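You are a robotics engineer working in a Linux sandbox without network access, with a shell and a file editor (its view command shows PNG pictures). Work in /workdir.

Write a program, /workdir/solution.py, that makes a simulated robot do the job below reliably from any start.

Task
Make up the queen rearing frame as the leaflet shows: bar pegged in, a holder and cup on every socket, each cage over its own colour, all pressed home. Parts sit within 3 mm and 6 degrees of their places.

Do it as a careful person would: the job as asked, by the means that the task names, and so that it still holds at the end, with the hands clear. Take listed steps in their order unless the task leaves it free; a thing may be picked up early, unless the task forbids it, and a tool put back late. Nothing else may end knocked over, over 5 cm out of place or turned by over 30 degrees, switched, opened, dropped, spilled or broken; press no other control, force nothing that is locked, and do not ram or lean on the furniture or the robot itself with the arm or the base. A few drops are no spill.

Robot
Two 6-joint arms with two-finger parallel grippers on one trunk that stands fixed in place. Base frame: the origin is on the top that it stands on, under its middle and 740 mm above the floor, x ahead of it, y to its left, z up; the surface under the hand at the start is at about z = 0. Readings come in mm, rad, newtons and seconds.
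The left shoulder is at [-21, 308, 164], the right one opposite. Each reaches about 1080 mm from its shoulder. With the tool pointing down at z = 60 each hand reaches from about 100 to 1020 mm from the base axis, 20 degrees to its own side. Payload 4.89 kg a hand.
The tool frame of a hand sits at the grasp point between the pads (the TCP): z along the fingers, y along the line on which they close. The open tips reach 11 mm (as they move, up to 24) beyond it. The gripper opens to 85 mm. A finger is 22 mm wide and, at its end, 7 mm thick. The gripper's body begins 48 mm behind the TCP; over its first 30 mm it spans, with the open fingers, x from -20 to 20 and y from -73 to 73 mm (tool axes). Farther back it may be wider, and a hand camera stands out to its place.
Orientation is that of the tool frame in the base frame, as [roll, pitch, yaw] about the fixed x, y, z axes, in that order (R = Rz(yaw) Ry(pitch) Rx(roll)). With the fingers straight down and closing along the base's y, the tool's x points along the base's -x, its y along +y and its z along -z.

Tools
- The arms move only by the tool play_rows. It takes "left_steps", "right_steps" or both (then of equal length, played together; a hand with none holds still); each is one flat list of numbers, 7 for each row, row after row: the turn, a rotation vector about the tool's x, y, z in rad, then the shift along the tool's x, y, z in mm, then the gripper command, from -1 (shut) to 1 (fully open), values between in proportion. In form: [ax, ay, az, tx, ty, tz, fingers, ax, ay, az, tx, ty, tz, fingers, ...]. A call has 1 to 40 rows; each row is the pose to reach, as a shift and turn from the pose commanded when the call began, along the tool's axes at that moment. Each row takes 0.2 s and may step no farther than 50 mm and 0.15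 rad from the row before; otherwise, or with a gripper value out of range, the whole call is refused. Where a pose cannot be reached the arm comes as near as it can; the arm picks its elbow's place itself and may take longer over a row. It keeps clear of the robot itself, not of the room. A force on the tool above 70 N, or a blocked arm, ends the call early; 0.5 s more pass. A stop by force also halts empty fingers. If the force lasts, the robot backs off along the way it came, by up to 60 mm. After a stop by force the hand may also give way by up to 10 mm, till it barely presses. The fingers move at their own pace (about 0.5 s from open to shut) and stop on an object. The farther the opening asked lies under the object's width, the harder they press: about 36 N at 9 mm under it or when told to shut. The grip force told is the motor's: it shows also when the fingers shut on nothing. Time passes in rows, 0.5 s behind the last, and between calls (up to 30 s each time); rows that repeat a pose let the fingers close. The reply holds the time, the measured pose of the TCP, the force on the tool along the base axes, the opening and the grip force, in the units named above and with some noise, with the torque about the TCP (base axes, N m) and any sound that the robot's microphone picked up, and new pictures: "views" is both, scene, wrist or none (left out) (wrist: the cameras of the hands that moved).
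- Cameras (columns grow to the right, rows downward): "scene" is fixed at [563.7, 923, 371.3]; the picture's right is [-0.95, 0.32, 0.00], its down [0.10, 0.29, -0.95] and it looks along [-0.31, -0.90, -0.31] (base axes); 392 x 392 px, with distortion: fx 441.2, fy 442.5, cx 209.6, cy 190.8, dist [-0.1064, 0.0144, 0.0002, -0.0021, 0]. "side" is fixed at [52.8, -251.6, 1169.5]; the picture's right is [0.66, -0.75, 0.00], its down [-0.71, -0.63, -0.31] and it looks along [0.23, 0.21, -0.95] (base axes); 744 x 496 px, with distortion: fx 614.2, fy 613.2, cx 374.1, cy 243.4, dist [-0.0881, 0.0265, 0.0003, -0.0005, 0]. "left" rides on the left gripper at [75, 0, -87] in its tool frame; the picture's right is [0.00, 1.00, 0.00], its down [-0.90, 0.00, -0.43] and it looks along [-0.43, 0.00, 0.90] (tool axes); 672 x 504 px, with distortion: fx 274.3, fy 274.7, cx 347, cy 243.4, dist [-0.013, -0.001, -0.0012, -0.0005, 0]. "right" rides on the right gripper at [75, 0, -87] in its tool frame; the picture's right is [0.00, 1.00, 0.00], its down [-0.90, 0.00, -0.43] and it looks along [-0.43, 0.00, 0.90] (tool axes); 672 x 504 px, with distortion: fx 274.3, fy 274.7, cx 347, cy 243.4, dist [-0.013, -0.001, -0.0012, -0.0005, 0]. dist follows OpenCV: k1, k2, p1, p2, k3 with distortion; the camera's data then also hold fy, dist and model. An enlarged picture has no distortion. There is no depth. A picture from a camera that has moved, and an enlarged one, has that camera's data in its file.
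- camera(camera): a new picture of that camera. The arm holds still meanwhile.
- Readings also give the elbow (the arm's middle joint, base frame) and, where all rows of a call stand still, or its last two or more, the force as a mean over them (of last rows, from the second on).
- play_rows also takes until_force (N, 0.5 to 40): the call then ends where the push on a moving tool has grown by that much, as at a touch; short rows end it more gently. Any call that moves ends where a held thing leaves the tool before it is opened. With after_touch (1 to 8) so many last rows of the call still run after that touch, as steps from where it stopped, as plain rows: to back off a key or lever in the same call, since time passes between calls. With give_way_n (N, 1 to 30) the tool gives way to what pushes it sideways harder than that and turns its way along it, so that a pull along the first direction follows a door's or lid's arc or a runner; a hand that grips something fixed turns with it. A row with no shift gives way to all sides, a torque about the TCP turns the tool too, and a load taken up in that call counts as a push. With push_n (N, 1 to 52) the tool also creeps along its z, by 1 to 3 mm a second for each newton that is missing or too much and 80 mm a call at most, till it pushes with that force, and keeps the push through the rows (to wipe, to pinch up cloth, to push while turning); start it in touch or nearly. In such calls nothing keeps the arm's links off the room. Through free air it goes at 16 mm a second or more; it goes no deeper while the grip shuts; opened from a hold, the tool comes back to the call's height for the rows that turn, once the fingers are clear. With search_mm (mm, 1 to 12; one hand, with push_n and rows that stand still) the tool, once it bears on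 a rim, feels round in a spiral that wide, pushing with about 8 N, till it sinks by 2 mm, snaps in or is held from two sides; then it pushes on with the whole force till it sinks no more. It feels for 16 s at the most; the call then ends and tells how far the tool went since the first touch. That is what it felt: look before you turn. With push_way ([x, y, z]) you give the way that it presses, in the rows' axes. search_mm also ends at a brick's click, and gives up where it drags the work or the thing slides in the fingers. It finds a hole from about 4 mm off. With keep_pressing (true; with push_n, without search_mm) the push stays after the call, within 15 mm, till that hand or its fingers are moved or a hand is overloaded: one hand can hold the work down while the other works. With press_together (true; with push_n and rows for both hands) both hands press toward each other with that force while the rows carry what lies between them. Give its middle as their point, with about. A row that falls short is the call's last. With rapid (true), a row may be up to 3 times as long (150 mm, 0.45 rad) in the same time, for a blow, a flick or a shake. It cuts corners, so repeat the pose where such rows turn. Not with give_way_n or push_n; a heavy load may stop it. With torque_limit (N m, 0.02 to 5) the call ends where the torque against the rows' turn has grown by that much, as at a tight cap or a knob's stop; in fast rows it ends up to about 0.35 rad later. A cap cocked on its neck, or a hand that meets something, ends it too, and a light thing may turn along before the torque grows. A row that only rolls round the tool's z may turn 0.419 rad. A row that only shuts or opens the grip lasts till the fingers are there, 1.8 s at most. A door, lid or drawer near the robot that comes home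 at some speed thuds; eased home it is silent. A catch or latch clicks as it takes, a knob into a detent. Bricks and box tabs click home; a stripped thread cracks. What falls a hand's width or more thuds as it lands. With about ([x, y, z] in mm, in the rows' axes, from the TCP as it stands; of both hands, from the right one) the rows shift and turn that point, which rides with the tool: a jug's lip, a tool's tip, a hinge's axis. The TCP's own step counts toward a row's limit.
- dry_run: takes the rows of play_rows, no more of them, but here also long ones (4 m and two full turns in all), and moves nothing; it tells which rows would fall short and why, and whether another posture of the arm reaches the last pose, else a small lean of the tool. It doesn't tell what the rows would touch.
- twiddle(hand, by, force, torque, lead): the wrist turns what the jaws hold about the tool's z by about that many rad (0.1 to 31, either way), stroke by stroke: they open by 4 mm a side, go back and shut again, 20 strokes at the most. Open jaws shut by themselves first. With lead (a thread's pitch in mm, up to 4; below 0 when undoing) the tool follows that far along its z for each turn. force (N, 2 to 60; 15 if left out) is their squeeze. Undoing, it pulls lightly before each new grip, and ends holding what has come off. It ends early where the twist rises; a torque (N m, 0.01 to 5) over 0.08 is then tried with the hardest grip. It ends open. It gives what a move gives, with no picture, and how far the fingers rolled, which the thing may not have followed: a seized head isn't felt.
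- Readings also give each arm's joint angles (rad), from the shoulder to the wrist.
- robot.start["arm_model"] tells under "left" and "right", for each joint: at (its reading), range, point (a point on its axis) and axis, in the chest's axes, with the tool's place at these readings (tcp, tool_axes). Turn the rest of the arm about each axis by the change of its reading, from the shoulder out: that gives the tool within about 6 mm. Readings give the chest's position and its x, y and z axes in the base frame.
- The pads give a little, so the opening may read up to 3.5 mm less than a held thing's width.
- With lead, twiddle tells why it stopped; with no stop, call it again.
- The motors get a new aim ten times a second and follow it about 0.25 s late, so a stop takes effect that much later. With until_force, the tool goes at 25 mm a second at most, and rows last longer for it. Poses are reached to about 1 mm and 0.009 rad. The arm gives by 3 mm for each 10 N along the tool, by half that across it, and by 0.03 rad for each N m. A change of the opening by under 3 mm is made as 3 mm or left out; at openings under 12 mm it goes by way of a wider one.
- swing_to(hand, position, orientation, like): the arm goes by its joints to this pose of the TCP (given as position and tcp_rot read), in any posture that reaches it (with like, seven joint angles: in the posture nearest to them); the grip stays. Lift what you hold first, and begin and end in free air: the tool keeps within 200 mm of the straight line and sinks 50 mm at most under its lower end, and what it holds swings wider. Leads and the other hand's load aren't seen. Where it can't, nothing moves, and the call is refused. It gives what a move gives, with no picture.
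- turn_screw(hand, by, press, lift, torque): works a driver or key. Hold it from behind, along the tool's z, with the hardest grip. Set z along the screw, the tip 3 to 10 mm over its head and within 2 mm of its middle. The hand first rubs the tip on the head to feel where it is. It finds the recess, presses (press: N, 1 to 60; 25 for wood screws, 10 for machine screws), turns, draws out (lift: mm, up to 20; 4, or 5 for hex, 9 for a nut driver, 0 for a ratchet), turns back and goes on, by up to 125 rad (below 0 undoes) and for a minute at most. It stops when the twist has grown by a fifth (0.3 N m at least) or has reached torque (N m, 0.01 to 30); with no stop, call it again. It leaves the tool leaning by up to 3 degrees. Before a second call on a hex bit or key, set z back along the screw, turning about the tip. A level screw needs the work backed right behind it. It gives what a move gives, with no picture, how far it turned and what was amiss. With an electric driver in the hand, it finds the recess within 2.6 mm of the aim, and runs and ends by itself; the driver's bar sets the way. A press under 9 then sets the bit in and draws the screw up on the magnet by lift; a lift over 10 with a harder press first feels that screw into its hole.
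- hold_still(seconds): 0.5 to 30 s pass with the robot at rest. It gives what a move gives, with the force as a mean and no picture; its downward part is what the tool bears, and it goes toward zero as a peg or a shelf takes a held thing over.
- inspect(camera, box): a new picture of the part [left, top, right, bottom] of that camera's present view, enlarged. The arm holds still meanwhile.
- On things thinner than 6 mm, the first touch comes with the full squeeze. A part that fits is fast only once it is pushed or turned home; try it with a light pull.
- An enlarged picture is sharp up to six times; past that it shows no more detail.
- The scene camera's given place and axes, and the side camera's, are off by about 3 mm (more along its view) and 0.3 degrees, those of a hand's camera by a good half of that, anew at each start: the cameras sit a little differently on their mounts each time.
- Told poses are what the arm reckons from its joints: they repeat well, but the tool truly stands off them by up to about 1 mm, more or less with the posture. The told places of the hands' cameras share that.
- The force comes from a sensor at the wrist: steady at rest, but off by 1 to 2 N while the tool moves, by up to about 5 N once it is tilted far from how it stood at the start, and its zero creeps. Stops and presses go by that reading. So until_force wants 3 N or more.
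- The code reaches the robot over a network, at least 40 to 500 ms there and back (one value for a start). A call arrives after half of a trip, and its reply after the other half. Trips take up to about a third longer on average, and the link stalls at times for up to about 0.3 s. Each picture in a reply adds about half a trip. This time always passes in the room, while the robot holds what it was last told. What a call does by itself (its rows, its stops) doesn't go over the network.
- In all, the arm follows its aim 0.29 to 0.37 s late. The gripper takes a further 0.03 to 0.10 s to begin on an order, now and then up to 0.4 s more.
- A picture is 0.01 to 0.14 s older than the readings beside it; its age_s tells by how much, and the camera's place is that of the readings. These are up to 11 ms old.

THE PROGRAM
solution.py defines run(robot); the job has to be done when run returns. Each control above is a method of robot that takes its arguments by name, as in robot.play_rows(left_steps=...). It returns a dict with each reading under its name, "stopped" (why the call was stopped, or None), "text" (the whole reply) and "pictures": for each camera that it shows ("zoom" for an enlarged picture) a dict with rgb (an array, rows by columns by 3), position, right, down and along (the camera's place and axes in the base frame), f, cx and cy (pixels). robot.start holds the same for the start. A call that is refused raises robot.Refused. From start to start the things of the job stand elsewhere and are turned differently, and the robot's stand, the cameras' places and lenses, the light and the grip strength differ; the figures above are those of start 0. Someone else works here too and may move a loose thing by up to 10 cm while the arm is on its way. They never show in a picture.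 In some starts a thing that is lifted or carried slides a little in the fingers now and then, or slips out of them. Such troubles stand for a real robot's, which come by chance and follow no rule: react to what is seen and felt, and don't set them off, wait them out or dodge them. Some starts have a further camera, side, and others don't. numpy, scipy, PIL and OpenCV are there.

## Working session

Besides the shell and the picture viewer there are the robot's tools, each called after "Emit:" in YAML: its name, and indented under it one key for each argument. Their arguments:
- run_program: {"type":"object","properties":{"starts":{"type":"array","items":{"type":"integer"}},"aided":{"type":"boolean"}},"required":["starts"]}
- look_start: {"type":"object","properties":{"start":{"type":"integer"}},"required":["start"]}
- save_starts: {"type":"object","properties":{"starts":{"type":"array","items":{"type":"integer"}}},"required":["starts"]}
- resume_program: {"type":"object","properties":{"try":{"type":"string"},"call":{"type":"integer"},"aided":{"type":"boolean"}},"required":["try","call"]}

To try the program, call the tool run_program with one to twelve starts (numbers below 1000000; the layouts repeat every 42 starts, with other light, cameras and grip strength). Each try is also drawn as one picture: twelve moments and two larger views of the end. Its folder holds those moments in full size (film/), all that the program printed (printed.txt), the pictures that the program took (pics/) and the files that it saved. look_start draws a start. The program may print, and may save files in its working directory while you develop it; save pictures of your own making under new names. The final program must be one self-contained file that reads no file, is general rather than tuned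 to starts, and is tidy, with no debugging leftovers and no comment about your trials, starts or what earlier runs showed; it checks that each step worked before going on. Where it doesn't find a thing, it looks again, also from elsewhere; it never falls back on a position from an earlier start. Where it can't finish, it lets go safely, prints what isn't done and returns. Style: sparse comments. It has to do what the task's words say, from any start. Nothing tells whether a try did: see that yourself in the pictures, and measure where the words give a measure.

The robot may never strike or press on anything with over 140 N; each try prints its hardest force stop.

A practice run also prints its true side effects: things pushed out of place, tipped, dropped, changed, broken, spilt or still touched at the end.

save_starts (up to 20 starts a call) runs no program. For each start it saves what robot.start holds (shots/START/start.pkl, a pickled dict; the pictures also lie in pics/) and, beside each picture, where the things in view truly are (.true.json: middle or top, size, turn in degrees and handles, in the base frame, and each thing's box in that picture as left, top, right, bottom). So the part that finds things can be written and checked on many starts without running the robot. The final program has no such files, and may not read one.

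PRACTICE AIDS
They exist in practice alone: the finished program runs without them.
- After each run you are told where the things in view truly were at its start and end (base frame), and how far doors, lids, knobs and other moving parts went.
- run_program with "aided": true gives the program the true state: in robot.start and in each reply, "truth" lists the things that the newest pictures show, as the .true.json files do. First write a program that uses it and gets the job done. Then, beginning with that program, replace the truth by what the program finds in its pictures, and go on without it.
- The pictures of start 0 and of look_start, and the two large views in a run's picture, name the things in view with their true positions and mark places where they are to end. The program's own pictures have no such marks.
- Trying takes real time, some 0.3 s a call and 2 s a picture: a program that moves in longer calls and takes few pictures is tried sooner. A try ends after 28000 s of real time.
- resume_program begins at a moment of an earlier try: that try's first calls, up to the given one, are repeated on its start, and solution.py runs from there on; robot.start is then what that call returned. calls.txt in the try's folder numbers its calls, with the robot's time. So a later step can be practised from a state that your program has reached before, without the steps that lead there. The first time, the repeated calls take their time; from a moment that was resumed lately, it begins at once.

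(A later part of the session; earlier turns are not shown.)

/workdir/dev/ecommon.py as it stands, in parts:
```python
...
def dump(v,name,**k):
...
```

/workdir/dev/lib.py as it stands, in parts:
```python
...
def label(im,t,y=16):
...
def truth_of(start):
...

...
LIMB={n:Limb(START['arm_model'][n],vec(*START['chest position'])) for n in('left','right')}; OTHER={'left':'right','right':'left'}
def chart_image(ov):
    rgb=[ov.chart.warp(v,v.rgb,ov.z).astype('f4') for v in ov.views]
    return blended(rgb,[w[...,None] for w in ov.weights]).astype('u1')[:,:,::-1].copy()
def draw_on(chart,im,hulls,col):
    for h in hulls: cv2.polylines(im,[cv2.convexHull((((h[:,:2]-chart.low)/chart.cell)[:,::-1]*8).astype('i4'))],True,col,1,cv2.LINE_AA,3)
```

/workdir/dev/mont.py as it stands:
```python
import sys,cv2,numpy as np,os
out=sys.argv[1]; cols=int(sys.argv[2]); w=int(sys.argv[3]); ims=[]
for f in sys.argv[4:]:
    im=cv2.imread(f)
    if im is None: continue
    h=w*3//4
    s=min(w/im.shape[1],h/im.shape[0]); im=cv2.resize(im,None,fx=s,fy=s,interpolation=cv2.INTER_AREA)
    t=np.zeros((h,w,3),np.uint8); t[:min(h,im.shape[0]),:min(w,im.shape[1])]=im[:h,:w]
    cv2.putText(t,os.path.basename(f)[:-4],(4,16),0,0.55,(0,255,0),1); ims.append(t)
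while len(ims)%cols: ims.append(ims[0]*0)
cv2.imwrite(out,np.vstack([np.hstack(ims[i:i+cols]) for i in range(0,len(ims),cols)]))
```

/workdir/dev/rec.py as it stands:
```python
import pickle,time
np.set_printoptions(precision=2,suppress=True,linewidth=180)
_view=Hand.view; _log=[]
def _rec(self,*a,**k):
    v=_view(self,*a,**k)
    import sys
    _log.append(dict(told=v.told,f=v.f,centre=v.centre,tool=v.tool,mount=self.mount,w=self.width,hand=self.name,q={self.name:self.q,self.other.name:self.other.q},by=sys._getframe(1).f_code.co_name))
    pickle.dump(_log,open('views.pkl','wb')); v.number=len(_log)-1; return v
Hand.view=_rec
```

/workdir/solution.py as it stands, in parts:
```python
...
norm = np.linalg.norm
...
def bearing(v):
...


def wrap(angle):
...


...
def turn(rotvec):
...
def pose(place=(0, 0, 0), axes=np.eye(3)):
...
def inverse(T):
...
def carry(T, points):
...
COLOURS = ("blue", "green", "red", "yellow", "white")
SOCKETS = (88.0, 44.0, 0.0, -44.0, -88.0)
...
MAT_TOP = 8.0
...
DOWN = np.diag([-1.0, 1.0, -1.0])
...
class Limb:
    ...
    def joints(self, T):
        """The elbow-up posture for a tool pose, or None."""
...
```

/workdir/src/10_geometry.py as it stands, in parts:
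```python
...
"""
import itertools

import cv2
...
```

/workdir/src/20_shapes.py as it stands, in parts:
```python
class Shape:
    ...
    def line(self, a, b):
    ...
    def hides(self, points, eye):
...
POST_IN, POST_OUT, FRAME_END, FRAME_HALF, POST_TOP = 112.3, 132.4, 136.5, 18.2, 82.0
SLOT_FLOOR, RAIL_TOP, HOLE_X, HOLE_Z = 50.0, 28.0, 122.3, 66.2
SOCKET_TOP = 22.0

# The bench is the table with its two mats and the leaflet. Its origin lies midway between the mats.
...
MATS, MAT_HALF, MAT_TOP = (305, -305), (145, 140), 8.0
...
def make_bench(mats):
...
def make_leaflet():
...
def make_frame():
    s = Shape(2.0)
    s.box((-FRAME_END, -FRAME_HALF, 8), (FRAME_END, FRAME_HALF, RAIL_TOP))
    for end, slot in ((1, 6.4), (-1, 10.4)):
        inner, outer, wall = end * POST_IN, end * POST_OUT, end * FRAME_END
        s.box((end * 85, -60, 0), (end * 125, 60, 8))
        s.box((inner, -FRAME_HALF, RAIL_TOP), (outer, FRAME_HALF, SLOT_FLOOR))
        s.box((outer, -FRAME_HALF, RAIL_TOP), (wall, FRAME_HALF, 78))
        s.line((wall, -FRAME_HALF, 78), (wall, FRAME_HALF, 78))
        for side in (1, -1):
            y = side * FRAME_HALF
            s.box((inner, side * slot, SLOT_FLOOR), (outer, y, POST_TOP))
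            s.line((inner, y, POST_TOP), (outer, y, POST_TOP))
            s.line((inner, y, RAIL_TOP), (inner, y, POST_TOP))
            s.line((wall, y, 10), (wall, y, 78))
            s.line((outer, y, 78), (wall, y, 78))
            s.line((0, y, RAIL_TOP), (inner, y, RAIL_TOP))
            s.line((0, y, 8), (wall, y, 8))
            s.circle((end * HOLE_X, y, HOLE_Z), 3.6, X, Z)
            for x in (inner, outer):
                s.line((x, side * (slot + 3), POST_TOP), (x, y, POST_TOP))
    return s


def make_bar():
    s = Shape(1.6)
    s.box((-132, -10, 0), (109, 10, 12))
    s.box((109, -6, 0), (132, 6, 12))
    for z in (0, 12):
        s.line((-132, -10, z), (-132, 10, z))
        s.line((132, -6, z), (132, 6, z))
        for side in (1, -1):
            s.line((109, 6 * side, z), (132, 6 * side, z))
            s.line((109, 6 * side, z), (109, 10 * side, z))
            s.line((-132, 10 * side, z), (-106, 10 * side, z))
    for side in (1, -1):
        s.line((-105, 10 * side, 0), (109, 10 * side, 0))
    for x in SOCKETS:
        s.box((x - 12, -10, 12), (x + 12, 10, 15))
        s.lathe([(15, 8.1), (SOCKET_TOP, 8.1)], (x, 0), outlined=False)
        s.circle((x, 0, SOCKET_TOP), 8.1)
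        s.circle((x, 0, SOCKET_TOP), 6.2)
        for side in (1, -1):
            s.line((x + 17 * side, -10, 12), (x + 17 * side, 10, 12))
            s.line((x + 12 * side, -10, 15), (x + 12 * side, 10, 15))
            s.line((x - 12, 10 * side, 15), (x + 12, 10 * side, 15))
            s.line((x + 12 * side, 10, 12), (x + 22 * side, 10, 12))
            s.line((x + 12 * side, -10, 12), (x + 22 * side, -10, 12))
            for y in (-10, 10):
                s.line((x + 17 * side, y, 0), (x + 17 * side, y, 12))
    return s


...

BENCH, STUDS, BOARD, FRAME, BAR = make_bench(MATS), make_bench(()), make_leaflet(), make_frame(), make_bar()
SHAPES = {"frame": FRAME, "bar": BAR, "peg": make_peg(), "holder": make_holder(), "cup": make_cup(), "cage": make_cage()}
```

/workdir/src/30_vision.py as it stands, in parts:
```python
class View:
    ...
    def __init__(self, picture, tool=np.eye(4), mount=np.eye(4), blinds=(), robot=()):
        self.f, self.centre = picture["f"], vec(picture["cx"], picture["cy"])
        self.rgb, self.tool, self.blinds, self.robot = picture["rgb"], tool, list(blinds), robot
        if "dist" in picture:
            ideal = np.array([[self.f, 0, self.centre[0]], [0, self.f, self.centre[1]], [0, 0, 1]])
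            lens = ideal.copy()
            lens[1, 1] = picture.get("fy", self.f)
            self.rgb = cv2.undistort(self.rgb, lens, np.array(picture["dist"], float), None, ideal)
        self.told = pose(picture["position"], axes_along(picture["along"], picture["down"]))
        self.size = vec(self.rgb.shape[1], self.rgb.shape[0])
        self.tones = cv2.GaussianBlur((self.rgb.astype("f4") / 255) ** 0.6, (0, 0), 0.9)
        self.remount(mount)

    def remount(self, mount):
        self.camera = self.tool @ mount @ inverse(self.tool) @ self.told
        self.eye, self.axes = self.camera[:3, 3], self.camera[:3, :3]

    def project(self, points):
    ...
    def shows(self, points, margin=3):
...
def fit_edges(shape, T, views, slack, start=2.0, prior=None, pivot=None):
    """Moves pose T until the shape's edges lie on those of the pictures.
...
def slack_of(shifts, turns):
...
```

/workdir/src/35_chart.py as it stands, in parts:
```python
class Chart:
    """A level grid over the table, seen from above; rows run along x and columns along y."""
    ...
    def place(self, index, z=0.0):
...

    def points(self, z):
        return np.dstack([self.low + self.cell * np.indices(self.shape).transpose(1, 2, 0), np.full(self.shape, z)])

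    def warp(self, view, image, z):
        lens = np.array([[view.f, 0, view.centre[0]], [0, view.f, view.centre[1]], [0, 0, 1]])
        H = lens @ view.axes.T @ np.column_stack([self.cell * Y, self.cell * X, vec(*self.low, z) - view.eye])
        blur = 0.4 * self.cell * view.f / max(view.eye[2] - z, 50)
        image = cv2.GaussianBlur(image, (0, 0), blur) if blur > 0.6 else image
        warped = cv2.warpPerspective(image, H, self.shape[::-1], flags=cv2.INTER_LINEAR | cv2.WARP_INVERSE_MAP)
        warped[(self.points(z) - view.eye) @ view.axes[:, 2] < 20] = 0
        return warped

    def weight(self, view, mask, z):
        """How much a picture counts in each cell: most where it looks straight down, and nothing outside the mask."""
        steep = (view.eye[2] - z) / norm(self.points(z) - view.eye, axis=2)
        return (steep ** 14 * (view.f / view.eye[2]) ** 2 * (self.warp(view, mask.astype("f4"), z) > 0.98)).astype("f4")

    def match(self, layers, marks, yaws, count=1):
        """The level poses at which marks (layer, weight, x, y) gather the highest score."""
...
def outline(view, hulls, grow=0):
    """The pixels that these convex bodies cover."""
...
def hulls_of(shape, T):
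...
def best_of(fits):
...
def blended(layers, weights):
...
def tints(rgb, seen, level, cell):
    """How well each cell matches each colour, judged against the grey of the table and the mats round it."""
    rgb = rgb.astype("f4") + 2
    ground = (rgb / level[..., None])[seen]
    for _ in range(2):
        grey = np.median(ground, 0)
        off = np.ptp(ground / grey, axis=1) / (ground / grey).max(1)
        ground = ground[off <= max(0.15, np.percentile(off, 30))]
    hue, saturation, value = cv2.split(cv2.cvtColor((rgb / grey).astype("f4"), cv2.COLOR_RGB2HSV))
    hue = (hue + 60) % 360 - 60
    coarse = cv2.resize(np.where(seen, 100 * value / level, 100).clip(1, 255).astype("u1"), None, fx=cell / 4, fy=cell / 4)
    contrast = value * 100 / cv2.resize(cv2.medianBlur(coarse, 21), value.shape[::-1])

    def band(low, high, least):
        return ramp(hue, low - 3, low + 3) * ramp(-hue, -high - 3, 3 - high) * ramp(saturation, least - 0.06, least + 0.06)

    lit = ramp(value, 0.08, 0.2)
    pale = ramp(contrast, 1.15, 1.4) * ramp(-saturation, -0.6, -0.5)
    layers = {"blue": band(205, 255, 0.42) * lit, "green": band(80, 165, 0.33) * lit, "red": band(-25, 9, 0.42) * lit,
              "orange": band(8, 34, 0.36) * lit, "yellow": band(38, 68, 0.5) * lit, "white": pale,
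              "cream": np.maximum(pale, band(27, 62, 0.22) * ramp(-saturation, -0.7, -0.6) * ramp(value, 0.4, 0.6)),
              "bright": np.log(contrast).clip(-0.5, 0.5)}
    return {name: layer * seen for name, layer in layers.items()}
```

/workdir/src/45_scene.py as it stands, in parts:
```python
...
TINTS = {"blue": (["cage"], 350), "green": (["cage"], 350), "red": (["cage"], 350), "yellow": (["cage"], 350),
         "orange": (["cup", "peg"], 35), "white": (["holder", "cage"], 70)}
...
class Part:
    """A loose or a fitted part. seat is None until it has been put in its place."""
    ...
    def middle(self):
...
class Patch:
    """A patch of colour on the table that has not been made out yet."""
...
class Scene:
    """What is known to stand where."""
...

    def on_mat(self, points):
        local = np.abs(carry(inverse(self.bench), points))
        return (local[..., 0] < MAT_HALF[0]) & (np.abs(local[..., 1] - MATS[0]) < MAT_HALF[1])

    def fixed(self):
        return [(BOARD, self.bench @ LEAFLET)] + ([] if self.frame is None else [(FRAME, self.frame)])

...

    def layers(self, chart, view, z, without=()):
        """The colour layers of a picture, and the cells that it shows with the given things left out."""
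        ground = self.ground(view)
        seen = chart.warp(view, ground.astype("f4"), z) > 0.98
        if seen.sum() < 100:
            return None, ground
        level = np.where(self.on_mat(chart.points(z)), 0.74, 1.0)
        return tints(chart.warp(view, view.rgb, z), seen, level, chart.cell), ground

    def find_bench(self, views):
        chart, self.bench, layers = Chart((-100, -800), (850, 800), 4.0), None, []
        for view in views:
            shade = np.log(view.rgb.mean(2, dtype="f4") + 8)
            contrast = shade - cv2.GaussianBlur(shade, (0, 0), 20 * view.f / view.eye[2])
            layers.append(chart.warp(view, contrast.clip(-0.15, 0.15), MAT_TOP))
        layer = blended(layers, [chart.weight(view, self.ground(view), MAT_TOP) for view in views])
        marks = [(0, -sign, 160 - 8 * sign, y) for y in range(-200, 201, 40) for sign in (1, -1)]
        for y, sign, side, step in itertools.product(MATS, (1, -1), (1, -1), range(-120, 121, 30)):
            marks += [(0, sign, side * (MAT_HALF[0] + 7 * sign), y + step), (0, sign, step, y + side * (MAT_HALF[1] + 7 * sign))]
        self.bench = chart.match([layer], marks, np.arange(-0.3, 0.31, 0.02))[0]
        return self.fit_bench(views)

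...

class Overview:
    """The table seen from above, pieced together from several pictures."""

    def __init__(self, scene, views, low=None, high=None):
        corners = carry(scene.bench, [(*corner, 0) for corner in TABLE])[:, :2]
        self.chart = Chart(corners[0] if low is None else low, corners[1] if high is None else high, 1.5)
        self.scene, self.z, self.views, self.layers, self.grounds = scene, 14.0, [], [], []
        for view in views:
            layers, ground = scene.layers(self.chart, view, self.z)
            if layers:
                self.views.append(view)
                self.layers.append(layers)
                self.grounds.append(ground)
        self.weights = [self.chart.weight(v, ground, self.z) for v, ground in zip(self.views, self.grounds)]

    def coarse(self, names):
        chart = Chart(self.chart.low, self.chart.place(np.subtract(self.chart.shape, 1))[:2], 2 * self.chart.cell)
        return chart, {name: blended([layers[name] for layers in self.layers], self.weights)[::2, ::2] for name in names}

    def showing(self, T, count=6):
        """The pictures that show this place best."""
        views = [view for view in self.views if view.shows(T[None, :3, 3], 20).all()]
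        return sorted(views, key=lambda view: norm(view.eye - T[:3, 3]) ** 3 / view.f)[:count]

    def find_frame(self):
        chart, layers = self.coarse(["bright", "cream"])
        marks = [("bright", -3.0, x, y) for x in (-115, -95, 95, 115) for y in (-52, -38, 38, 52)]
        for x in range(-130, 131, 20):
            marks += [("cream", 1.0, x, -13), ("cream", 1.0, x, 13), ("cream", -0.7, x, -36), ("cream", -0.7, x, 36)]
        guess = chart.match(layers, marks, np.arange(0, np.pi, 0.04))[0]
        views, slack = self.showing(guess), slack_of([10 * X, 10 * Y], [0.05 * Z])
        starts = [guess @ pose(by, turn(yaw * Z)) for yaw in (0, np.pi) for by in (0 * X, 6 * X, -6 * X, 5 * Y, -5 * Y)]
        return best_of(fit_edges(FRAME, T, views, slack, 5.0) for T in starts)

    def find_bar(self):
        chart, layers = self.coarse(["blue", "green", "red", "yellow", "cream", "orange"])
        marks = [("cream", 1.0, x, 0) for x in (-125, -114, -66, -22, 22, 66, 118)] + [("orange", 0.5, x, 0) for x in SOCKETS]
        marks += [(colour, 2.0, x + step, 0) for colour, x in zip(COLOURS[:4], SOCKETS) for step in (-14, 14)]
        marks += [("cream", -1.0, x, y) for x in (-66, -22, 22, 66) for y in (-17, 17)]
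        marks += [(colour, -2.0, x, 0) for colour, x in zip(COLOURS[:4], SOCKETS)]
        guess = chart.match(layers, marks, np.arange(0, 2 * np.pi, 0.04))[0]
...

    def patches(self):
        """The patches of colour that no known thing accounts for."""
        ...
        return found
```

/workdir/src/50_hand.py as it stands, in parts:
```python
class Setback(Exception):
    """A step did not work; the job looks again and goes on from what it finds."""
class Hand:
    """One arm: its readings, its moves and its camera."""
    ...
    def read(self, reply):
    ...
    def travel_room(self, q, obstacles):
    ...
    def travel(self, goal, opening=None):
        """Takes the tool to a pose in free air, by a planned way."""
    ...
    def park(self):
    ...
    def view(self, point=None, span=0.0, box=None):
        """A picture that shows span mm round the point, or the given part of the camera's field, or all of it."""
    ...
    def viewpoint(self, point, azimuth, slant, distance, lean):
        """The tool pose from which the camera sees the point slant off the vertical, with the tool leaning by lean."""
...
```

View /workdir/tmp/a.png

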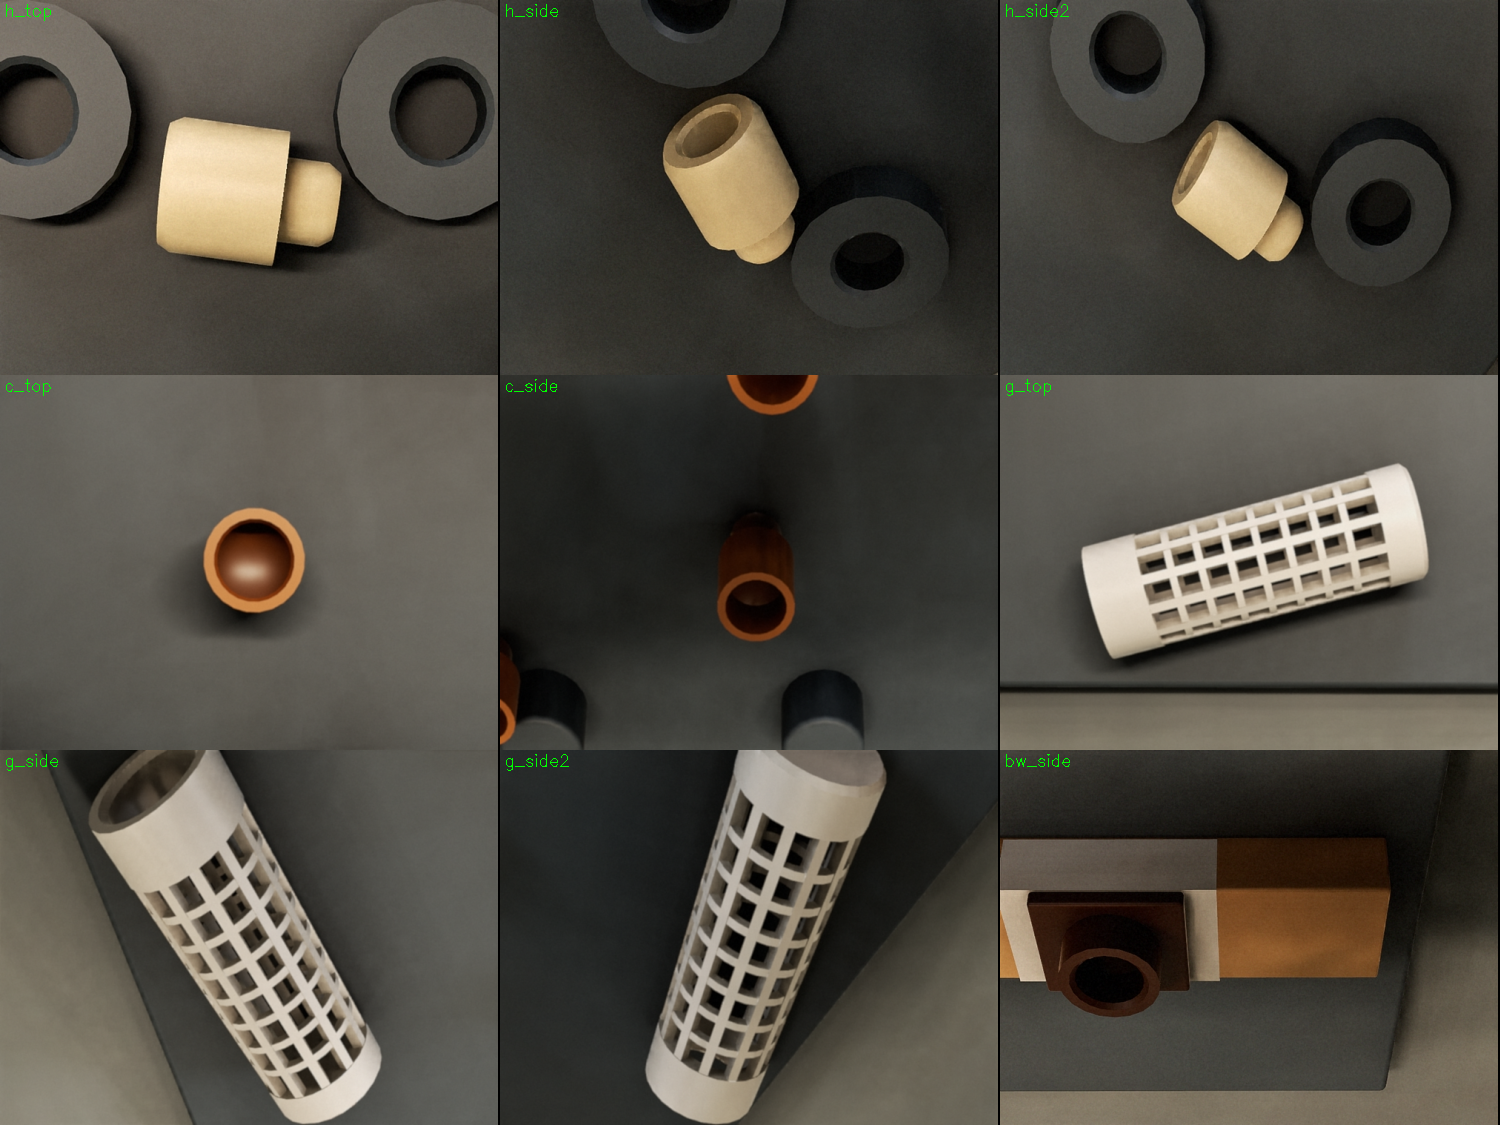

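```bash
cd /workdir; python3 dev/mont.py tmp/a.png 3 480 runs/006_start0/fn_top.png runs/006_start0/fn_in.png runs/006_start0/fn_side.png runs/006_start0/fw_top.png runs/006_start0/fw_in.png runs/006_start0/fw_side.png
```

```text
(no output)
```

View /workdir/tmp/a.png

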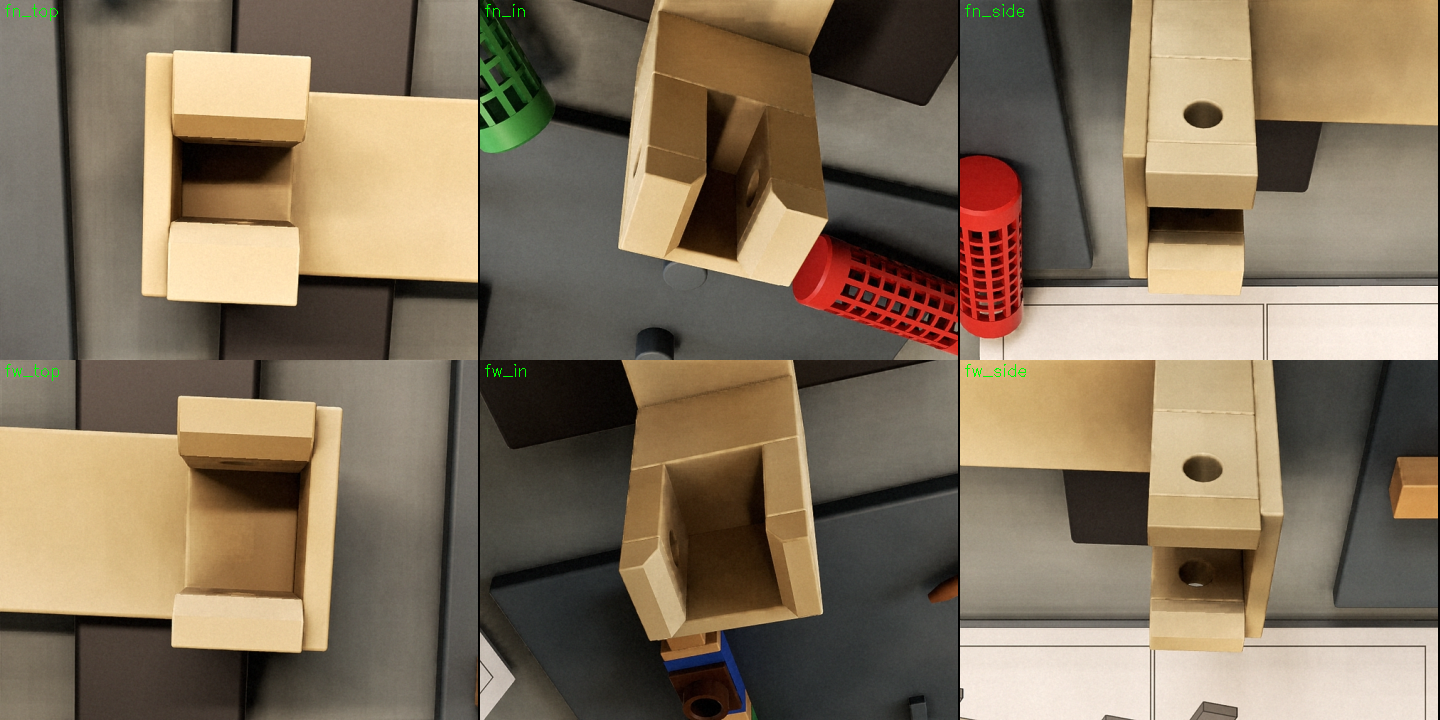

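```bash
cd /workdir
python3 - <<'E'
import re
p='src/20_shapes.py'; s=open(p).read()
s=s.replace('''def make_bar():''','''def make_slots():
    s = make_frame()
    s.points, s.tangents = np.zeros((0, 3)), np.zeros((0, 3))
    for (end, slot), side in itertools.product(SLOTS, (1, -1)):
        inner, outer = end * POST_IN, end * POST_OUT
        s.line((inner, side * (slot + 3), POST_TOP), (outer, side * (slot + 3), POST_TOP))
        s.line((inner, side * slot, SLOT_FLOOR), (inner, side * slot, 74))
        s.line((inner, side * (slot + 3), POST_TOP), (inner, side * slot, 74))
    return s


def make_bar():''')
s=s.replace('''    for end, slot in ((1, 6.4), (-1, 10.4)):
''','''    for end, slot in SLOTS:
''')
s=s.replace('''SOCKET_TOP = 22.0
''','''SLOTS = (1, 6.4), (-1, 10.4)
SOCKET_TOP = 22.0
''')
s=s.replace('''BENCH, STUDS, BOARD, FRAME, BAR = make_bench(MATS), make_bench(()), make_leaflet(), make_frame(), make_bar()
''','''BENCH, STUDS, BOARD = make_bench(MATS), make_bench(()), make_leaflet()
FRAME, SLOT_EDGES, BAR = make_frame(), make_slots(), make_bar()
''')
open(p,'w').write(s)

p='src/50_hand.py'; s=open(p).read()
s+='''
    def visit(self, point, slant, azimuth=None, distance=185.0):
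        """Goes to where the camera has a clear sight of the point, as near to the wished slant and azimuth as may be."""
        obstacles, sight = self.scene.obstacles(without=[self.held]), self.scene.fixed()
        options = []
        for a, less, lean, more in itertools.product(np.arange(-np.pi, np.pi, np.pi / 8), (0, 0.25), (-0.2, -0.6, 0.15), (0, 45)):
            off = max(slant - less, 0.0) if slant else less
            T = self.viewpoint(point, a, off, distance + more, off + lean)
            q = self.limb.joints(T)
            if q is not None:
                wish = 0 if azimuth is None else 6 * abs(wrap(a - azimuth))
                options.append((norm((q - self.q) * (1, 1, 1, 1, 1, 0.6)) + wish + 10 * less + 2 * abs(lean + 0.2) + more / 25, T, q))
        for _, T, q in sorted(options, key=lambda option: option[0]):
            eye = (T @ self.camera)[:3, 3]
            round_it = point + 12 * np.array([X, -X, Y, -Y, Z])
            if self.travel_room(q, obstacles) > 20 and not any(
                    shape.hides(carry(inverse(P), round_it), carry(inverse(P), eye)).any()
                    for shape, P in sight if not shape.hides(carry(inverse(P), round_it), carry(inverse(P), point + 200 * Z)).any()):
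                return self.travel(T)
        raise Setback(f"the {self.name} camera finds no place to look from")
'''
open(p,'w').write(s)
E
cat > dev/e7.py <<'E'
def run(robot):
    sc=Scene(); L,R=Hand(robot,'left',sc),Hand(robot,'right',sc); L.other,R.other=R,L
    R.park(); vs=[]
    for H in (L,R):
        for x,y,lean in [(470,60,0),(330,90,-0.45),(400,310,-0.45),(470,310,0),(470,560,0),(400,560,-0.45)]:
            H.travel(pose((x,y*H.side,310),turn(-lean*Y)@DOWN))
            vs+=[H.view(),H.view(box=(147,0,547,300))]
        H.park()
    sc.find_bench(vs[::2]); ov=Overview(sc,vs); sc.frame,qf=ov.find_frame(); B,qb=ov.find_bar(); sc.parts=[Part('bar',B)]; sc.patches=ov.patches()
    info=[]
    for H in (L,R):
        F=sc.frame; along=bearing(F[:3,0]); 
        if F[1,0]*H.side<0: F=F@pose(axes=turn(np.pi*Z)); along+=np.pi
        near,far=carry(F,(HOLE_X,0,60)),carry(F,(-HOLE_X,0,60))
        for p,sl,az in [(far,0,along+1.57),(far,0.6,along+np.pi),(near,0.6,along+0.5),(near,0,along-1.57),(near,0.6,along-1.2),(near,0.6,along+np.pi)]:
            try: H.visit(p,sl,az)
            except Setback as e: print(e); continue
            v=H.view(p,120); info.append(('cal',H.name,v.number))
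        todo=[p for p in sc.patches if (p.middle[1]-sc.bench[1,3])*H.side>0]
        while todo:
            p=min(todo,key=lambda p:norm(p.middle-H.T[:3,3])); todo.remove(p); ns=[]
            for sl in (0,0.6):
                try: H.visit(p.middle,sl)
                except Setback as e: print(e,p.tint,p.middle); continue
                ns.append(H.view(p.middle,140).number)
            info.append((p.tint,p.middle,ns))
        H.park()
    pickle.dump(dict(info=info,bench=sc.bench,frame=sc.frame,bar=B,patches=[(p.tint,p.points) for p in sc.patches]),open('info.pkl','wb'))
E
cat src/*.py dev/rec.py dev/e7.py > solution.py; python3 -c "
import sys; sys.path.insert(0,'dev')
from lib import *
for s in range(42):
    if s==26: continue
    odd=[(t['name'][-6:],t['tilt']) for t in truth_of(s) if (t['name'],int(round(t['tilt']/10)*10)) not in [('cell bar',0),('cell cup',0),('cup holder',90),('locking peg',0),('queen cage',90),('rearing frame',0)]]
    if odd: print(s,odd)
"
```

```text
2 [('ng peg', 21), ('holder', 111)]
5 [('holder', 180)]
8 [('ll cup', 180)]
9 [('ll cup', 180), ('holder', 180)]
10 [('ll bar', 10), ('ll cup', 90)]
11 [('n cage', 82)]
12 [('ll bar', 11), ('ll cup', 90), ('holder', 180)]
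14 [('ng peg', 18), ('n cage', 99)]
15 [('ng peg', 15), ('n cage', 80)]
16 [('holder', 0), ('n cage', 97)]
18 [('n cage', 101)]
19 [('ng peg', 19), ('holder', 0)]
22 [('n cage', 83)]
24 [('n cage', 105)]
31 [('ng peg', 90), ('ll cup', 180)]
32 [('ng peg', 17), ('n cage', 100)]
33 [('ll cup', 180), ('holder', 112)]
34 [('ll cup', 90)]
35 [('holder', 180)]
37 [('ll cup', 90)]
38 [('ll cup', 90), ('holder', 46), ('n cage', 98)]
```

Emit:
run_program:
  starts: [0,2,12,15,31,33,38,16]

```text
start 0: the simulator could not run this start; take another

start 2: the program ran to its end; ended at 276 s after 134 calls; force stops 0; side effects: none; picture: runs/019_start2/film.png
truly, at the start (base frame, mm): rearing frame middle [309.0, 125.0, 41.0], turned 41.0 degrees; cell bar middle [465.0, 435.0, 19.0], turned -90.0 degrees; locking peg middle [357.0, 347.0, 15.0], turned -149.0 degrees; locking peg middle [351.0, 588.0, 10.0], turned -32.0 degrees; cell cup middle [474.0, -174.0, 17.0], turned 72.0 degrees; cell cup middle [495.0, -98.0, 17.0], turned 115.0 degrees; cell cup middle [352.0, -323.0, 9.0], turned -143.0 degrees; cell cup middle [534.0, -184.0, 9.0], turned -128.0 degrees; cell cup middle [375.0, -112.0, 17.0], turned 22.0 degrees; cup holder middle [212.0, 558.0, 8.0], turned 175.0 degrees; queen cage middle [481.0, -298.0, 20.0], turned 166.0 degrees; cup holder middle [228.0, 517.0, 11.0], turned 134.0 degrees; queen cage middle [488.0, -132.0, 20.0], turned -118.0 degrees; cup holder middle [247.0, 385.0, 16.0], turned 36.0 degrees; queen cage middle [363.0, -64.0, 20.0], turned -139.0 degrees; cup holder middle [255.0, 420.0, 16.0], turned 115.0 degrees
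truly, at the end (base frame, mm): rearing frame middle [309.0, 125.0, 41.0], turned 41.0 degrees; cell bar middle [465.0, 435.0, 19.0], turned -90.0 degrees; locking peg middle [357.0, 347.0, 15.0], turned -149.0 degrees; locking peg middle [351.0, 588.0, 10.0], turned -32.0 degrees; cell cup middle [474.0, -174.0, 17.0], turned 72.0 degrees; cell cup middle [495.0, -98.0, 17.0], turned 115.0 degrees; cell cup middle [352.0, -323.0, 9.0], turned -143.0 degrees; cell cup middle [534.0, -184.0, 9.0], turned -128.0 degrees; cell cup middle [375.0, -112.0, 17.0], turned 22.0 degrees; cup holder middle [212.0, 558.0, 8.0], turned 175.0 degrees; queen cage middle [481.0, -298.0, 20.0], turned 166.0 degrees; cup holder middle [228.0, 517.0, 11.0], turned 134.0 degrees; queen cage middle [488.0, -132.0, 20.0], turned -118.0 degrees; cup holder middle [247.0, 385.0, 16.0], turned 36.0 degrees; queen cage middle [363.0, -64.0, 20.0], turned -139.0 degrees; cup holder middle [255.0, 420.0, 16.0], turned 115.0 degrees
the left arm did not arrive: it fell short white [257.95 416.48  14.  ]

start 12: the simulator could not run this start; take another

start 15: the simulator could not run this start; take another

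start 31: the simulator could not run this start; take another

start 33: the simulator could not run this start; take another

start 38: the simulator could not run this start; take another

start 16: the simulator could not run this start; take another
```

```bash
cd /workdir; ls runs | tail -12; ls runs/019_start2 | head; ls runs/019_start2/pics | wc -l; cat runs/019_start2/printed.txt; df -h . | tail -1; free -g; ls runs/019_start0 2>/dev/null
```

```text
018_start31
018_start37
018_start38
018_start8
019_start0
019_start12
019_start15
019_start16
019_start2
019_start31
019_start33
019_start38
calls.txt
film
film.png
info.pkl
pics
printed.txt
solution.py
views.pkl
150
the left arm did not arrive: it fell short white [257.95 416.48  14.  ]
/dev/vda        252G  2.2G   79G   3% /
               total        used        free      shared  buff/cache   available
Mem:               3           0           3           0           0           3
Swap:              0           0           0
pics
printed.txt
solution.py
views.pkl
```

```bash
cd /workdir; for s in 0 12 15 16 31 33 38; do echo "== $s: $(ls runs/019_start$s/pics | wc -l) $(ls runs/019_start$s)"; tail -5 runs/019_start$s/printed.txt; done; ls -la --time-style=full-iso runs/019_start0 runs/019_start2 runs/019_start38; cat runs/019_start2/calls.txt | tail -5
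```

```text
== 0: 66 pics
printed.txt
solution.py
views.pkl
== 12: 60 pics
printed.txt
solution.py
views.pkl
== 15: 60 pics
printed.txt
solution.py
views.pkl
== 16: 60 pics
printed.txt
solution.py
views.pkl
== 31: 60 pics
printed.txt
solution.py
views.pkl
== 33: 68 pics
printed.txt
solution.py
views.pkl
== 38: 68 pics
printed.txt
solution.py
views.pkl
runs/019_start0:
total 84
drwxr-xr-x  4 agent agent  4096 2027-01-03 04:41:01.293345684 +0000 .
drwxr-xr-x 36 agent agent  4096 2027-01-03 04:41:22.365346572 +0000 ..
drwxr-xr-x  2 agent agent  4096 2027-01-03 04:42:26.601349282 +0000 .link
drwxr-xr-x  2 agent agent  4096 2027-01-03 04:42:26.597900890 +0000 pics
-rw-r--r--  1 agent agent     0 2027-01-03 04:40:53.597345359 +0000 printed.txt
-rw-r--r--  1 agent agent 51181 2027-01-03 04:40:53.297807676 +0000 solution.py
-rw-r--r--  1 agent agent 12418 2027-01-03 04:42:56.077350525 +0000 views.pkl

runs/019_start2:
total 1448
drwxr-xr-x  4 agent agent    4096 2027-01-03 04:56:09.433383987 +0000 .
drwxr-xr-x 36 agent agent    4096 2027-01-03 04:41:22.365346572 +0000 ..
-rw-r--r--  1 agent agent    2625 1970-01-01 00:00:00.000000000 +0000 calls.txt
drwxr-xr-x  2 agent agent    4096 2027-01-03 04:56:09.413383986 +0000 film
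-rw-r--r--  1 agent agent 1227164 1970-01-01 00:00:00.000000000 +0000 film.png
-rw-r--r--  1 agent agent  138001 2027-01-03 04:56:00.117285244 +0000 info.pkl
drwxr-xr-x  2 agent agent    4096 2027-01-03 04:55:57.297383475 +0000 pics
-rw-r--r--  1 agent agent      72 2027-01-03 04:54:07.649378851 +0000 printed.txt
-rw-r--r--  1 agent agent   51181 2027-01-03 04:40:52.781839247 +0000 solution.py
-rw-r--r--  1 agent agent   36688 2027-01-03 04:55:57.321033894 +0000 views.pkl

runs/019_start38:
total 84
drwxr-xr-x  4 agent agent  4096 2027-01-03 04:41:00.025345630 +0000 .
drwxr-xr-x 36 agent agent  4096 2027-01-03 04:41:22.365346572 +0000 ..
drwxr-xr-x  2 agent agent  4096 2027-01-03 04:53:29.609377246 +0000 .link
drwxr-xr-x  2 agent agent  4096 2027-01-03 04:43:08.085351031 +0000 pics
-rw-r--r--  1 agent agent     0 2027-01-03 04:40:53.389345350 +0000 printed.txt
-rw-r--r--  1 agent agent 51181 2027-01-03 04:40:53.082106332 +0000 solution.py
-rw-r--r--  1 agent agent 12994 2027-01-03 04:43:40.853352413 +0000 views.pkl
130 267.9 s play_rows
131 268.5 s inspect
132 271.6 s play_rows
133 272.3 s inspect
134 276.2 s play_rows
```

```bash
cd /workdir; /usr/bin/time -v python3 tmp/t4.py 0 2>&1 | egrep "Maximum resident|Elapsed|^0" || (python3 - <<'E'
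import resource,subprocess
subprocess.run(['python3','tmp/t4.py','0']); print(resource.getrusage(resource.RUSAGE_CHILDREN).ru_maxrss/1024,'MB')
E
); ps aux --sort=-rss | head -5; dmesg 2>/dev/null | tail -5
```

```text
0 [380.07  29.72] 0.54 F [ 0.16 -0.13] 0.4 0.72 B [ 0.78 -0.43 -2.01] -0.1 0.71 [1.7 2.9 4.3 0.6] b1707 g1703 r1728 y1874 o614 o175 o632 o99 o150 o175 o193 w1149 w274 w200 w247 w274 w303 w177 w1737
735.70703125 MB
USER       PID %CPU %MEM    VSZ   RSS TTY      STAT START   TIME COMMAND
root         1  0.3  0.3  65252 13124 ?        S<Ll 03:14   0:24 /process_api --firecracker-init --addr 0.0.0.0:2024 --max-ws-buffer-size 32768 --block-local-connections --log-vsock-port 5002 --control-vsock-port 5001 --listen-vsock-port 2024 --tcp-readiness-only --auth-required
agent     4972  0.0  0.1   7112  4240 ?        R    05:26   0:00 ps aux --sort=-rss
agent      449  0.0  0.0   6008  3380 ?        Ss   03:14   0:00 bash /dev/fd/3
```

```bash
cd /workdir
python3 - <<'E'
p='src/30_vision.py'; s=open(p).read()
s=s.replace('''        self.tones = cv2.GaussianBlur((self.rgb.astype("f4") / 255) ** 0.6, (0, 0), 0.9)
        self.remount(mount)
''','''        self.remount(mount)

    @functools.cached_property
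    def tones(self):
        return cv2.GaussianBlur((self.rgb.astype("f4") / 255) ** 0.6, (0, 0), 0.9)
''')
open(p,'w').write(s)
p='src/10_geometry.py'; s=open(p).read()
s=s.replace("import itertools\n","import functools\nimport itertools\n")
open(p,'w').write(s)

p='src/35_chart.py'; s=open(p).read()
s=s.replace('''    def points(self, z):
        return np.dstack([self.low + self.cell * np.indices(self.shape).transpose(1, 2, 0), np.full(self.shape, z)])
''','''    def offsets(self, origin):
        """The cells' x as a column and their y as a row, measured from origin."""
        x, y = (np.float32(self.low[i] - origin[i]) + self.cell * np.arange(self.shape[i], dtype="f4") for i in (0, 1))
        return x[:, None], y[None]

    def footprint(self, hulls):
        mask = np.zeros(self.shape, "u1")
        for hull in hulls:
            cv2.fillConvexPoly(mask, cv2.convexHull(((hull[:, 1::-1] - self.low[::-1]) * 8 / self.cell).astype("i4")), 1, shift=3)
        return mask > 0
''')
s=s.replace('''        warped[(self.points(z) - view.eye) @ view.axes[:, 2] < 20] = 0
''','''        x, y = self.offsets(view.eye)
        warped[x * view.axes[0, 2] + y * view.axes[1, 2] + (z - view.eye[2]) * view.axes[2, 2] < 20] = 0
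''')
s=s.replace('''        steep = (view.eye[2] - z) / norm(self.points(z) - view.eye, axis=2)
        return (steep ** 14 * (view.f / view.eye[2]) ** 2 * (self.warp(view, mask.astype("f4"), z) > 0.98)).astype("f4")
''','''        x, y = self.offsets(view.eye)
        steep = 1 / (1 + (x * x + y * y) / float(view.eye[2] - z) ** 2)
        return steep ** 7 * float(view.f / view.eye[2]) ** 2 * (self.warp(view, mask.astype("f4"), z) > 0.98)
''')
s=s.replace('''    grey = np.median(ground, 0)''','''    grey = np.median(ground, 0)''')
s=s.replace('''    ground = (rgb / level[..., None])[seen]
''','''    ground = (rgb / level[..., None])[seen][::5]
''')
s=s.replace('''cv2.cvtColor((rgb / grey).astype("f4"), cv2.COLOR_RGB2HSV)''','''cv2.cvtColor(rgb / grey, cv2.COLOR_RGB2HSV)''')
open(p,'w').write(s)

p='src/45_scene.py'; s=open(p).read()
a=s.index('    def on_mat(self'); b=s.index('    def fixed(self')
s=s[:a]+'''    def level(self, point):
        """The height of the table or the mat at a point."""
        x, y, _ = np.abs(carry(inverse(self.bench), point))
        return MAT_TOP if x < MAT_HALF[0] and abs(y - MATS[0]) < MAT_HALF[1] else 0.0

'''+s[b:]
a=s.index('    def layers(self'); b=s.index('    def find_bench(self')
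s=s[:a]+'''    def layers(self, chart, view, z, known=()):
        """The colour layers of a picture, and the mask of its pixels that show neither the robot nor known things."""
        ground = self.ground(view)
        seen = chart.warp(view, ground.astype("f4"), z) > 0.98
        if seen.sum() < 100:
            return None, ground
        level = np.where(chart.footprint(hulls_of(BENCH, self.bench)), np.float32(0.74), np.float32(1))
        layers = tints(chart.warp(view, view.rgb, z), seen, level, chart.cell)
        return layers, ground & ~outline(view, [hull for thing in known for hull in hulls_of(*thing)], 3)

'''+s[b:]
a=s.index('class Overview:'); 
s=s[:a]+'''class Overview:
    """The table seen from above, pieced together from several pictures."""

    def __init__(self, scene, views):
        self.scene, self.views, self.z = scene, views, 14.0
        self.corners = carry(scene.bench, [(*corner, 0) for corner in TABLE])[:, :2]

    def mosaic(self, cell, known=()):
        chart, sums, total = Chart(*self.corners, cell), {}, 1e-3
        for view in self.views:
            layers, mask = self.scene.layers(chart, view, self.z, known)
            if layers:
                weight = chart.weight(view, mask, self.z)
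                sums, total = {name: sums.get(name, 0) + layer * weight for name, layer in layers.items()}, total + weight
        return chart, {name: layer / total for name, layer in sums.items()}

    @functools.cached_property
    def coarse(self):
        return self.mosaic(2.5)

    def showing(self, T, count=6):
        """The pictures that show this place best."""
        views = [view for view in self.views if view.shows(T[None, :3, 3], 20).all()]
        return sorted(views, key=lambda view: norm(view.eye - T[:3, 3]) ** 3 / view.f)[:count]

    def find_frame(self):
        chart, layers = self.coarse
        marks = [("bright", -3.0, x, y) for x in (-115, -95, 95, 115) for y in (-52, -38, 38, 52)]
        for x in range(-130, 131, 20):
            marks += [("cream", 1.0, x, -13), ("cream", 1.0, x, 13), ("cream", -0.7, x, -36), ("cream", -0.7, x, 36)]
        guess = chart.match(layers, marks, np.arange(0, np.pi, 0.04))[0]
        views, slack = self.showing(guess), slack_of([10 * X, 10 * Y], [0.05 * Z])
        starts = [guess @ pose(by) for by in (0 * X, 6 * X, -6 * X, 5 * Y, -5 * Y)]
        return best_of(fit_edges(FRAME, T, views, slack, 5.0) for T in starts)

    def find_bar(self):
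        chart, layers = self.coarse
        marks = [("cream", 1.0, x, 0) for x in (-125, -114, -66, -22, 22, 66, 118)] + [("orange", 0.5, x, 0) for x in SOCKETS]
        marks += [(colour, 2.0, x + step, 0) for colour, x in zip(COLOURS[:4], SOCKETS) for step in (-14, 14)]
        marks += [("cream", -1.0, x, y) for x in (-66, -22, 22, 66) for y in (-17, 17)]
        marks += [(colour, -2.0, x, 0) for colour, x in zip(COLOURS[:4], SOCKETS)]
        guess = chart.match(layers, marks, np.arange(0, 2 * np.pi, 0.04))[0]
        views, slack = self.showing(guess), slack_of(8 * np.eye(3), 0.1 * np.eye(3))
        starts = [guess @ pose((x, 0, z)) for x in (-4, 0, 4) for z in (0, MAT_TOP)]
        return best_of(fit_edges(BAR, T, views, slack, 4.0) for T in starts)

    def patches(self):
        """The patches of colour that no known thing accounts for."""
        known = [(part.shape, part.T) for part in self.scene.parts] + [(FRAME, self.scene.frame)]
        chart, layers = self.mosaic(1.5, known)
        found, taken = [], np.zeros(chart.shape, bool)
        for tint, (_, least) in TINTS.items():
            labels, _ = ndimage.label(ndimage.binary_closing((layers[tint] > 0.4) & ~taken, iterations=2))
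            for i, box in enumerate(ndimage.find_objects(labels)):
                cells = np.argwhere(labels[box] == i + 1) + (box[0].start, box[1].start)
                if len(cells) * chart.cell ** 2 > least:
                    found.append(Patch(tint, np.array([chart.place(cell, self.z) for cell in cells])))
                    taken |= ndimage.binary_dilation(labels == i + 1)
        return found
'''
open(p,'w').write(s)

p='dev/lib.py'; s=open(p).read()
s=s.replace('''def chart_image(ov):
    rgb=[ov.chart.warp(v,v.rgb,ov.z).astype('f4') for v in ov.views]
    return blended(rgb,[w[...,None] for w in ov.weights]).astype('u1')[:,:,::-1].copy()''','''def chart_image(ov):
    ov.chart=Chart(*ov.corners,1.5); a,b=0,1e-9
    for v in ov.views:
        w=ov.chart.weight(v,ov.scene.ground(v),ov.z)[...,None]; a=a+w*ov.chart.warp(v,v.rgb,ov.z); b=b+w
    return (a/b).astype('u1')[:,:,::-1].copy()''')
open(p,'w').write(s)
E
python3 - <<'E'
import resource,subprocess
subprocess.run(['python3','-c','import numpy,cv2; from scipy import ndimage,optimize; from scipy.spatial.transform import Rotation']); print(resource.getrusage(resource.RUSAGE_CHILDREN).ru_maxrss/1024,'MB')
subprocess.run(['python3','tmp/t4.py','0']); print(resource.getrusage(resource.RUSAGE_CHILDREN).ru_maxrss/1024,'MB')
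subprocess.run('python3 tmp/t4.py 2 8 10 12 15 25 31 37 38'.split())
E
```

```text
0 [380.07  29.72] 0.54 F [ 0.23 -0.12] -179.7 0.71 B [ 0.77 -0.44 -2.  ] -0.1 0.71 [1.7 0.  4.2 1.5] b1707 g1701 r1685 y1872 o614 o175 o632 o99 o150 o175 o193 w1127 w274 w200 w247 w267 w303 w153 w1737
2 [381.87 125.71] 0.52 F [ 0.54 -4.52] -1.0 0.44 B [ 4.13 -3.03 -2.22] -0.1 0.65 [1.7 0.  4.3 1.6] b1788 g1764 r1858 y2009 o605 o636 o146 o137 o182 o202 o218 w317 w265 w294 w263 w310 w1696
8 [331.29  29.28] 0.54 F [ 0.52 -0.05] 0.5 0.56 B [ 3.13 -1.12 -2.77] 0.0 0.71 [1.6 0.  4.3 1.4] b1642 g1640 r1665 y1498 o594 o110 o625 o164 o173 o137 o168 w2076 w1548 w72 w148 w216 w198 w227 w200 w355 w1408
10 [380.93 129.14] 0.53 F [ 3.48 -2.02] 0.1 0.55 B [ 3.35 -0.78 -1.5 ] -0.3 0.71 [1.7 0.  3.8 1.4] b1926 g1887 r1944 y1993 o213 o108 o171 o578 o141 o627 o191 w200 w247 w274 w261 w299 w1629
12 [380.15 131.41] 0.54 F [ 0.92 -0.15] 0.4 0.65 B [ 0.11 -0.36  1.33] 0.2 0.65 [1.8 0.  4.2 1.4] b1761 g1759 r1847 y1948 o139 o659 o119 o697 o137 o182 o249 w177 w171 w263 w306 w177 w369 w279 w1629 w427
15 [378.85 -70.1 ] 0.55 F [-0.29 -1.82] 179.6 0.65 B [ 0.47 -1.78  1.23] 0.1 0.72 [1.7 0.  4.1 1.4] b1658 g1660 r1755 y1968 o614 o105 o596 o155 o182 o162 o189 w387 w216 w216 w207 w186 w243 w1581
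25 [ 327.86 -117.35] 0.41 F [-0.05  0.96] -0.5 0.62 B [2.55 0.81 2.14] -0.4 0.68 [1.5 0.  4.2 1.5] b1680 g1737 r1793 y1678 o132 o639 o148 o654 o184 o175 o189 w317 w591 w411 w729 w816 w117 w213 w247 w218 w270 w294 w1602
31 [380.59  30.41] 0.52 F [1.95 3.85] 0.1 0.43 B [-1.26  0.44  2.62] -0.3 0.67 [1.8 0.  4.4 1.6] b1876 g1773 r1840 y1876 o175 o141 o699 o193 o654 o184 o180 w328 w447 w677 w360 w90 w85 w132 w184 w279 w342 w243 w531 w254 w1701
37 [381.37 128.03] 0.53 F [ 2.1  -1.39] -180.0 0.64 B [ 2.9  -0.38 -0.11] -0.2 0.61 [1.7 0.  4.3 1.5] b1732 g1694 r1757 y1453 o189 o90 o117 o99 o630 o177 o681 w580 w258 w303 w294 w274 w209 w1599 w72 w2038
38 [380.65 129.68] 0.55 F [ 2.53 -0.6 ] -0.4 0.51 B [ 2.83  0.13 -1.9 ] 0.2 0.67 [1.8 0.  4.3 1.4] b1874 g1833 r1845 y2085 o209 o96 o623 o630 o162 o189 o186 w162 w227 w148 w299 w128 w290 w157 w1505
92.546875 MB
277.2890625 MB
```

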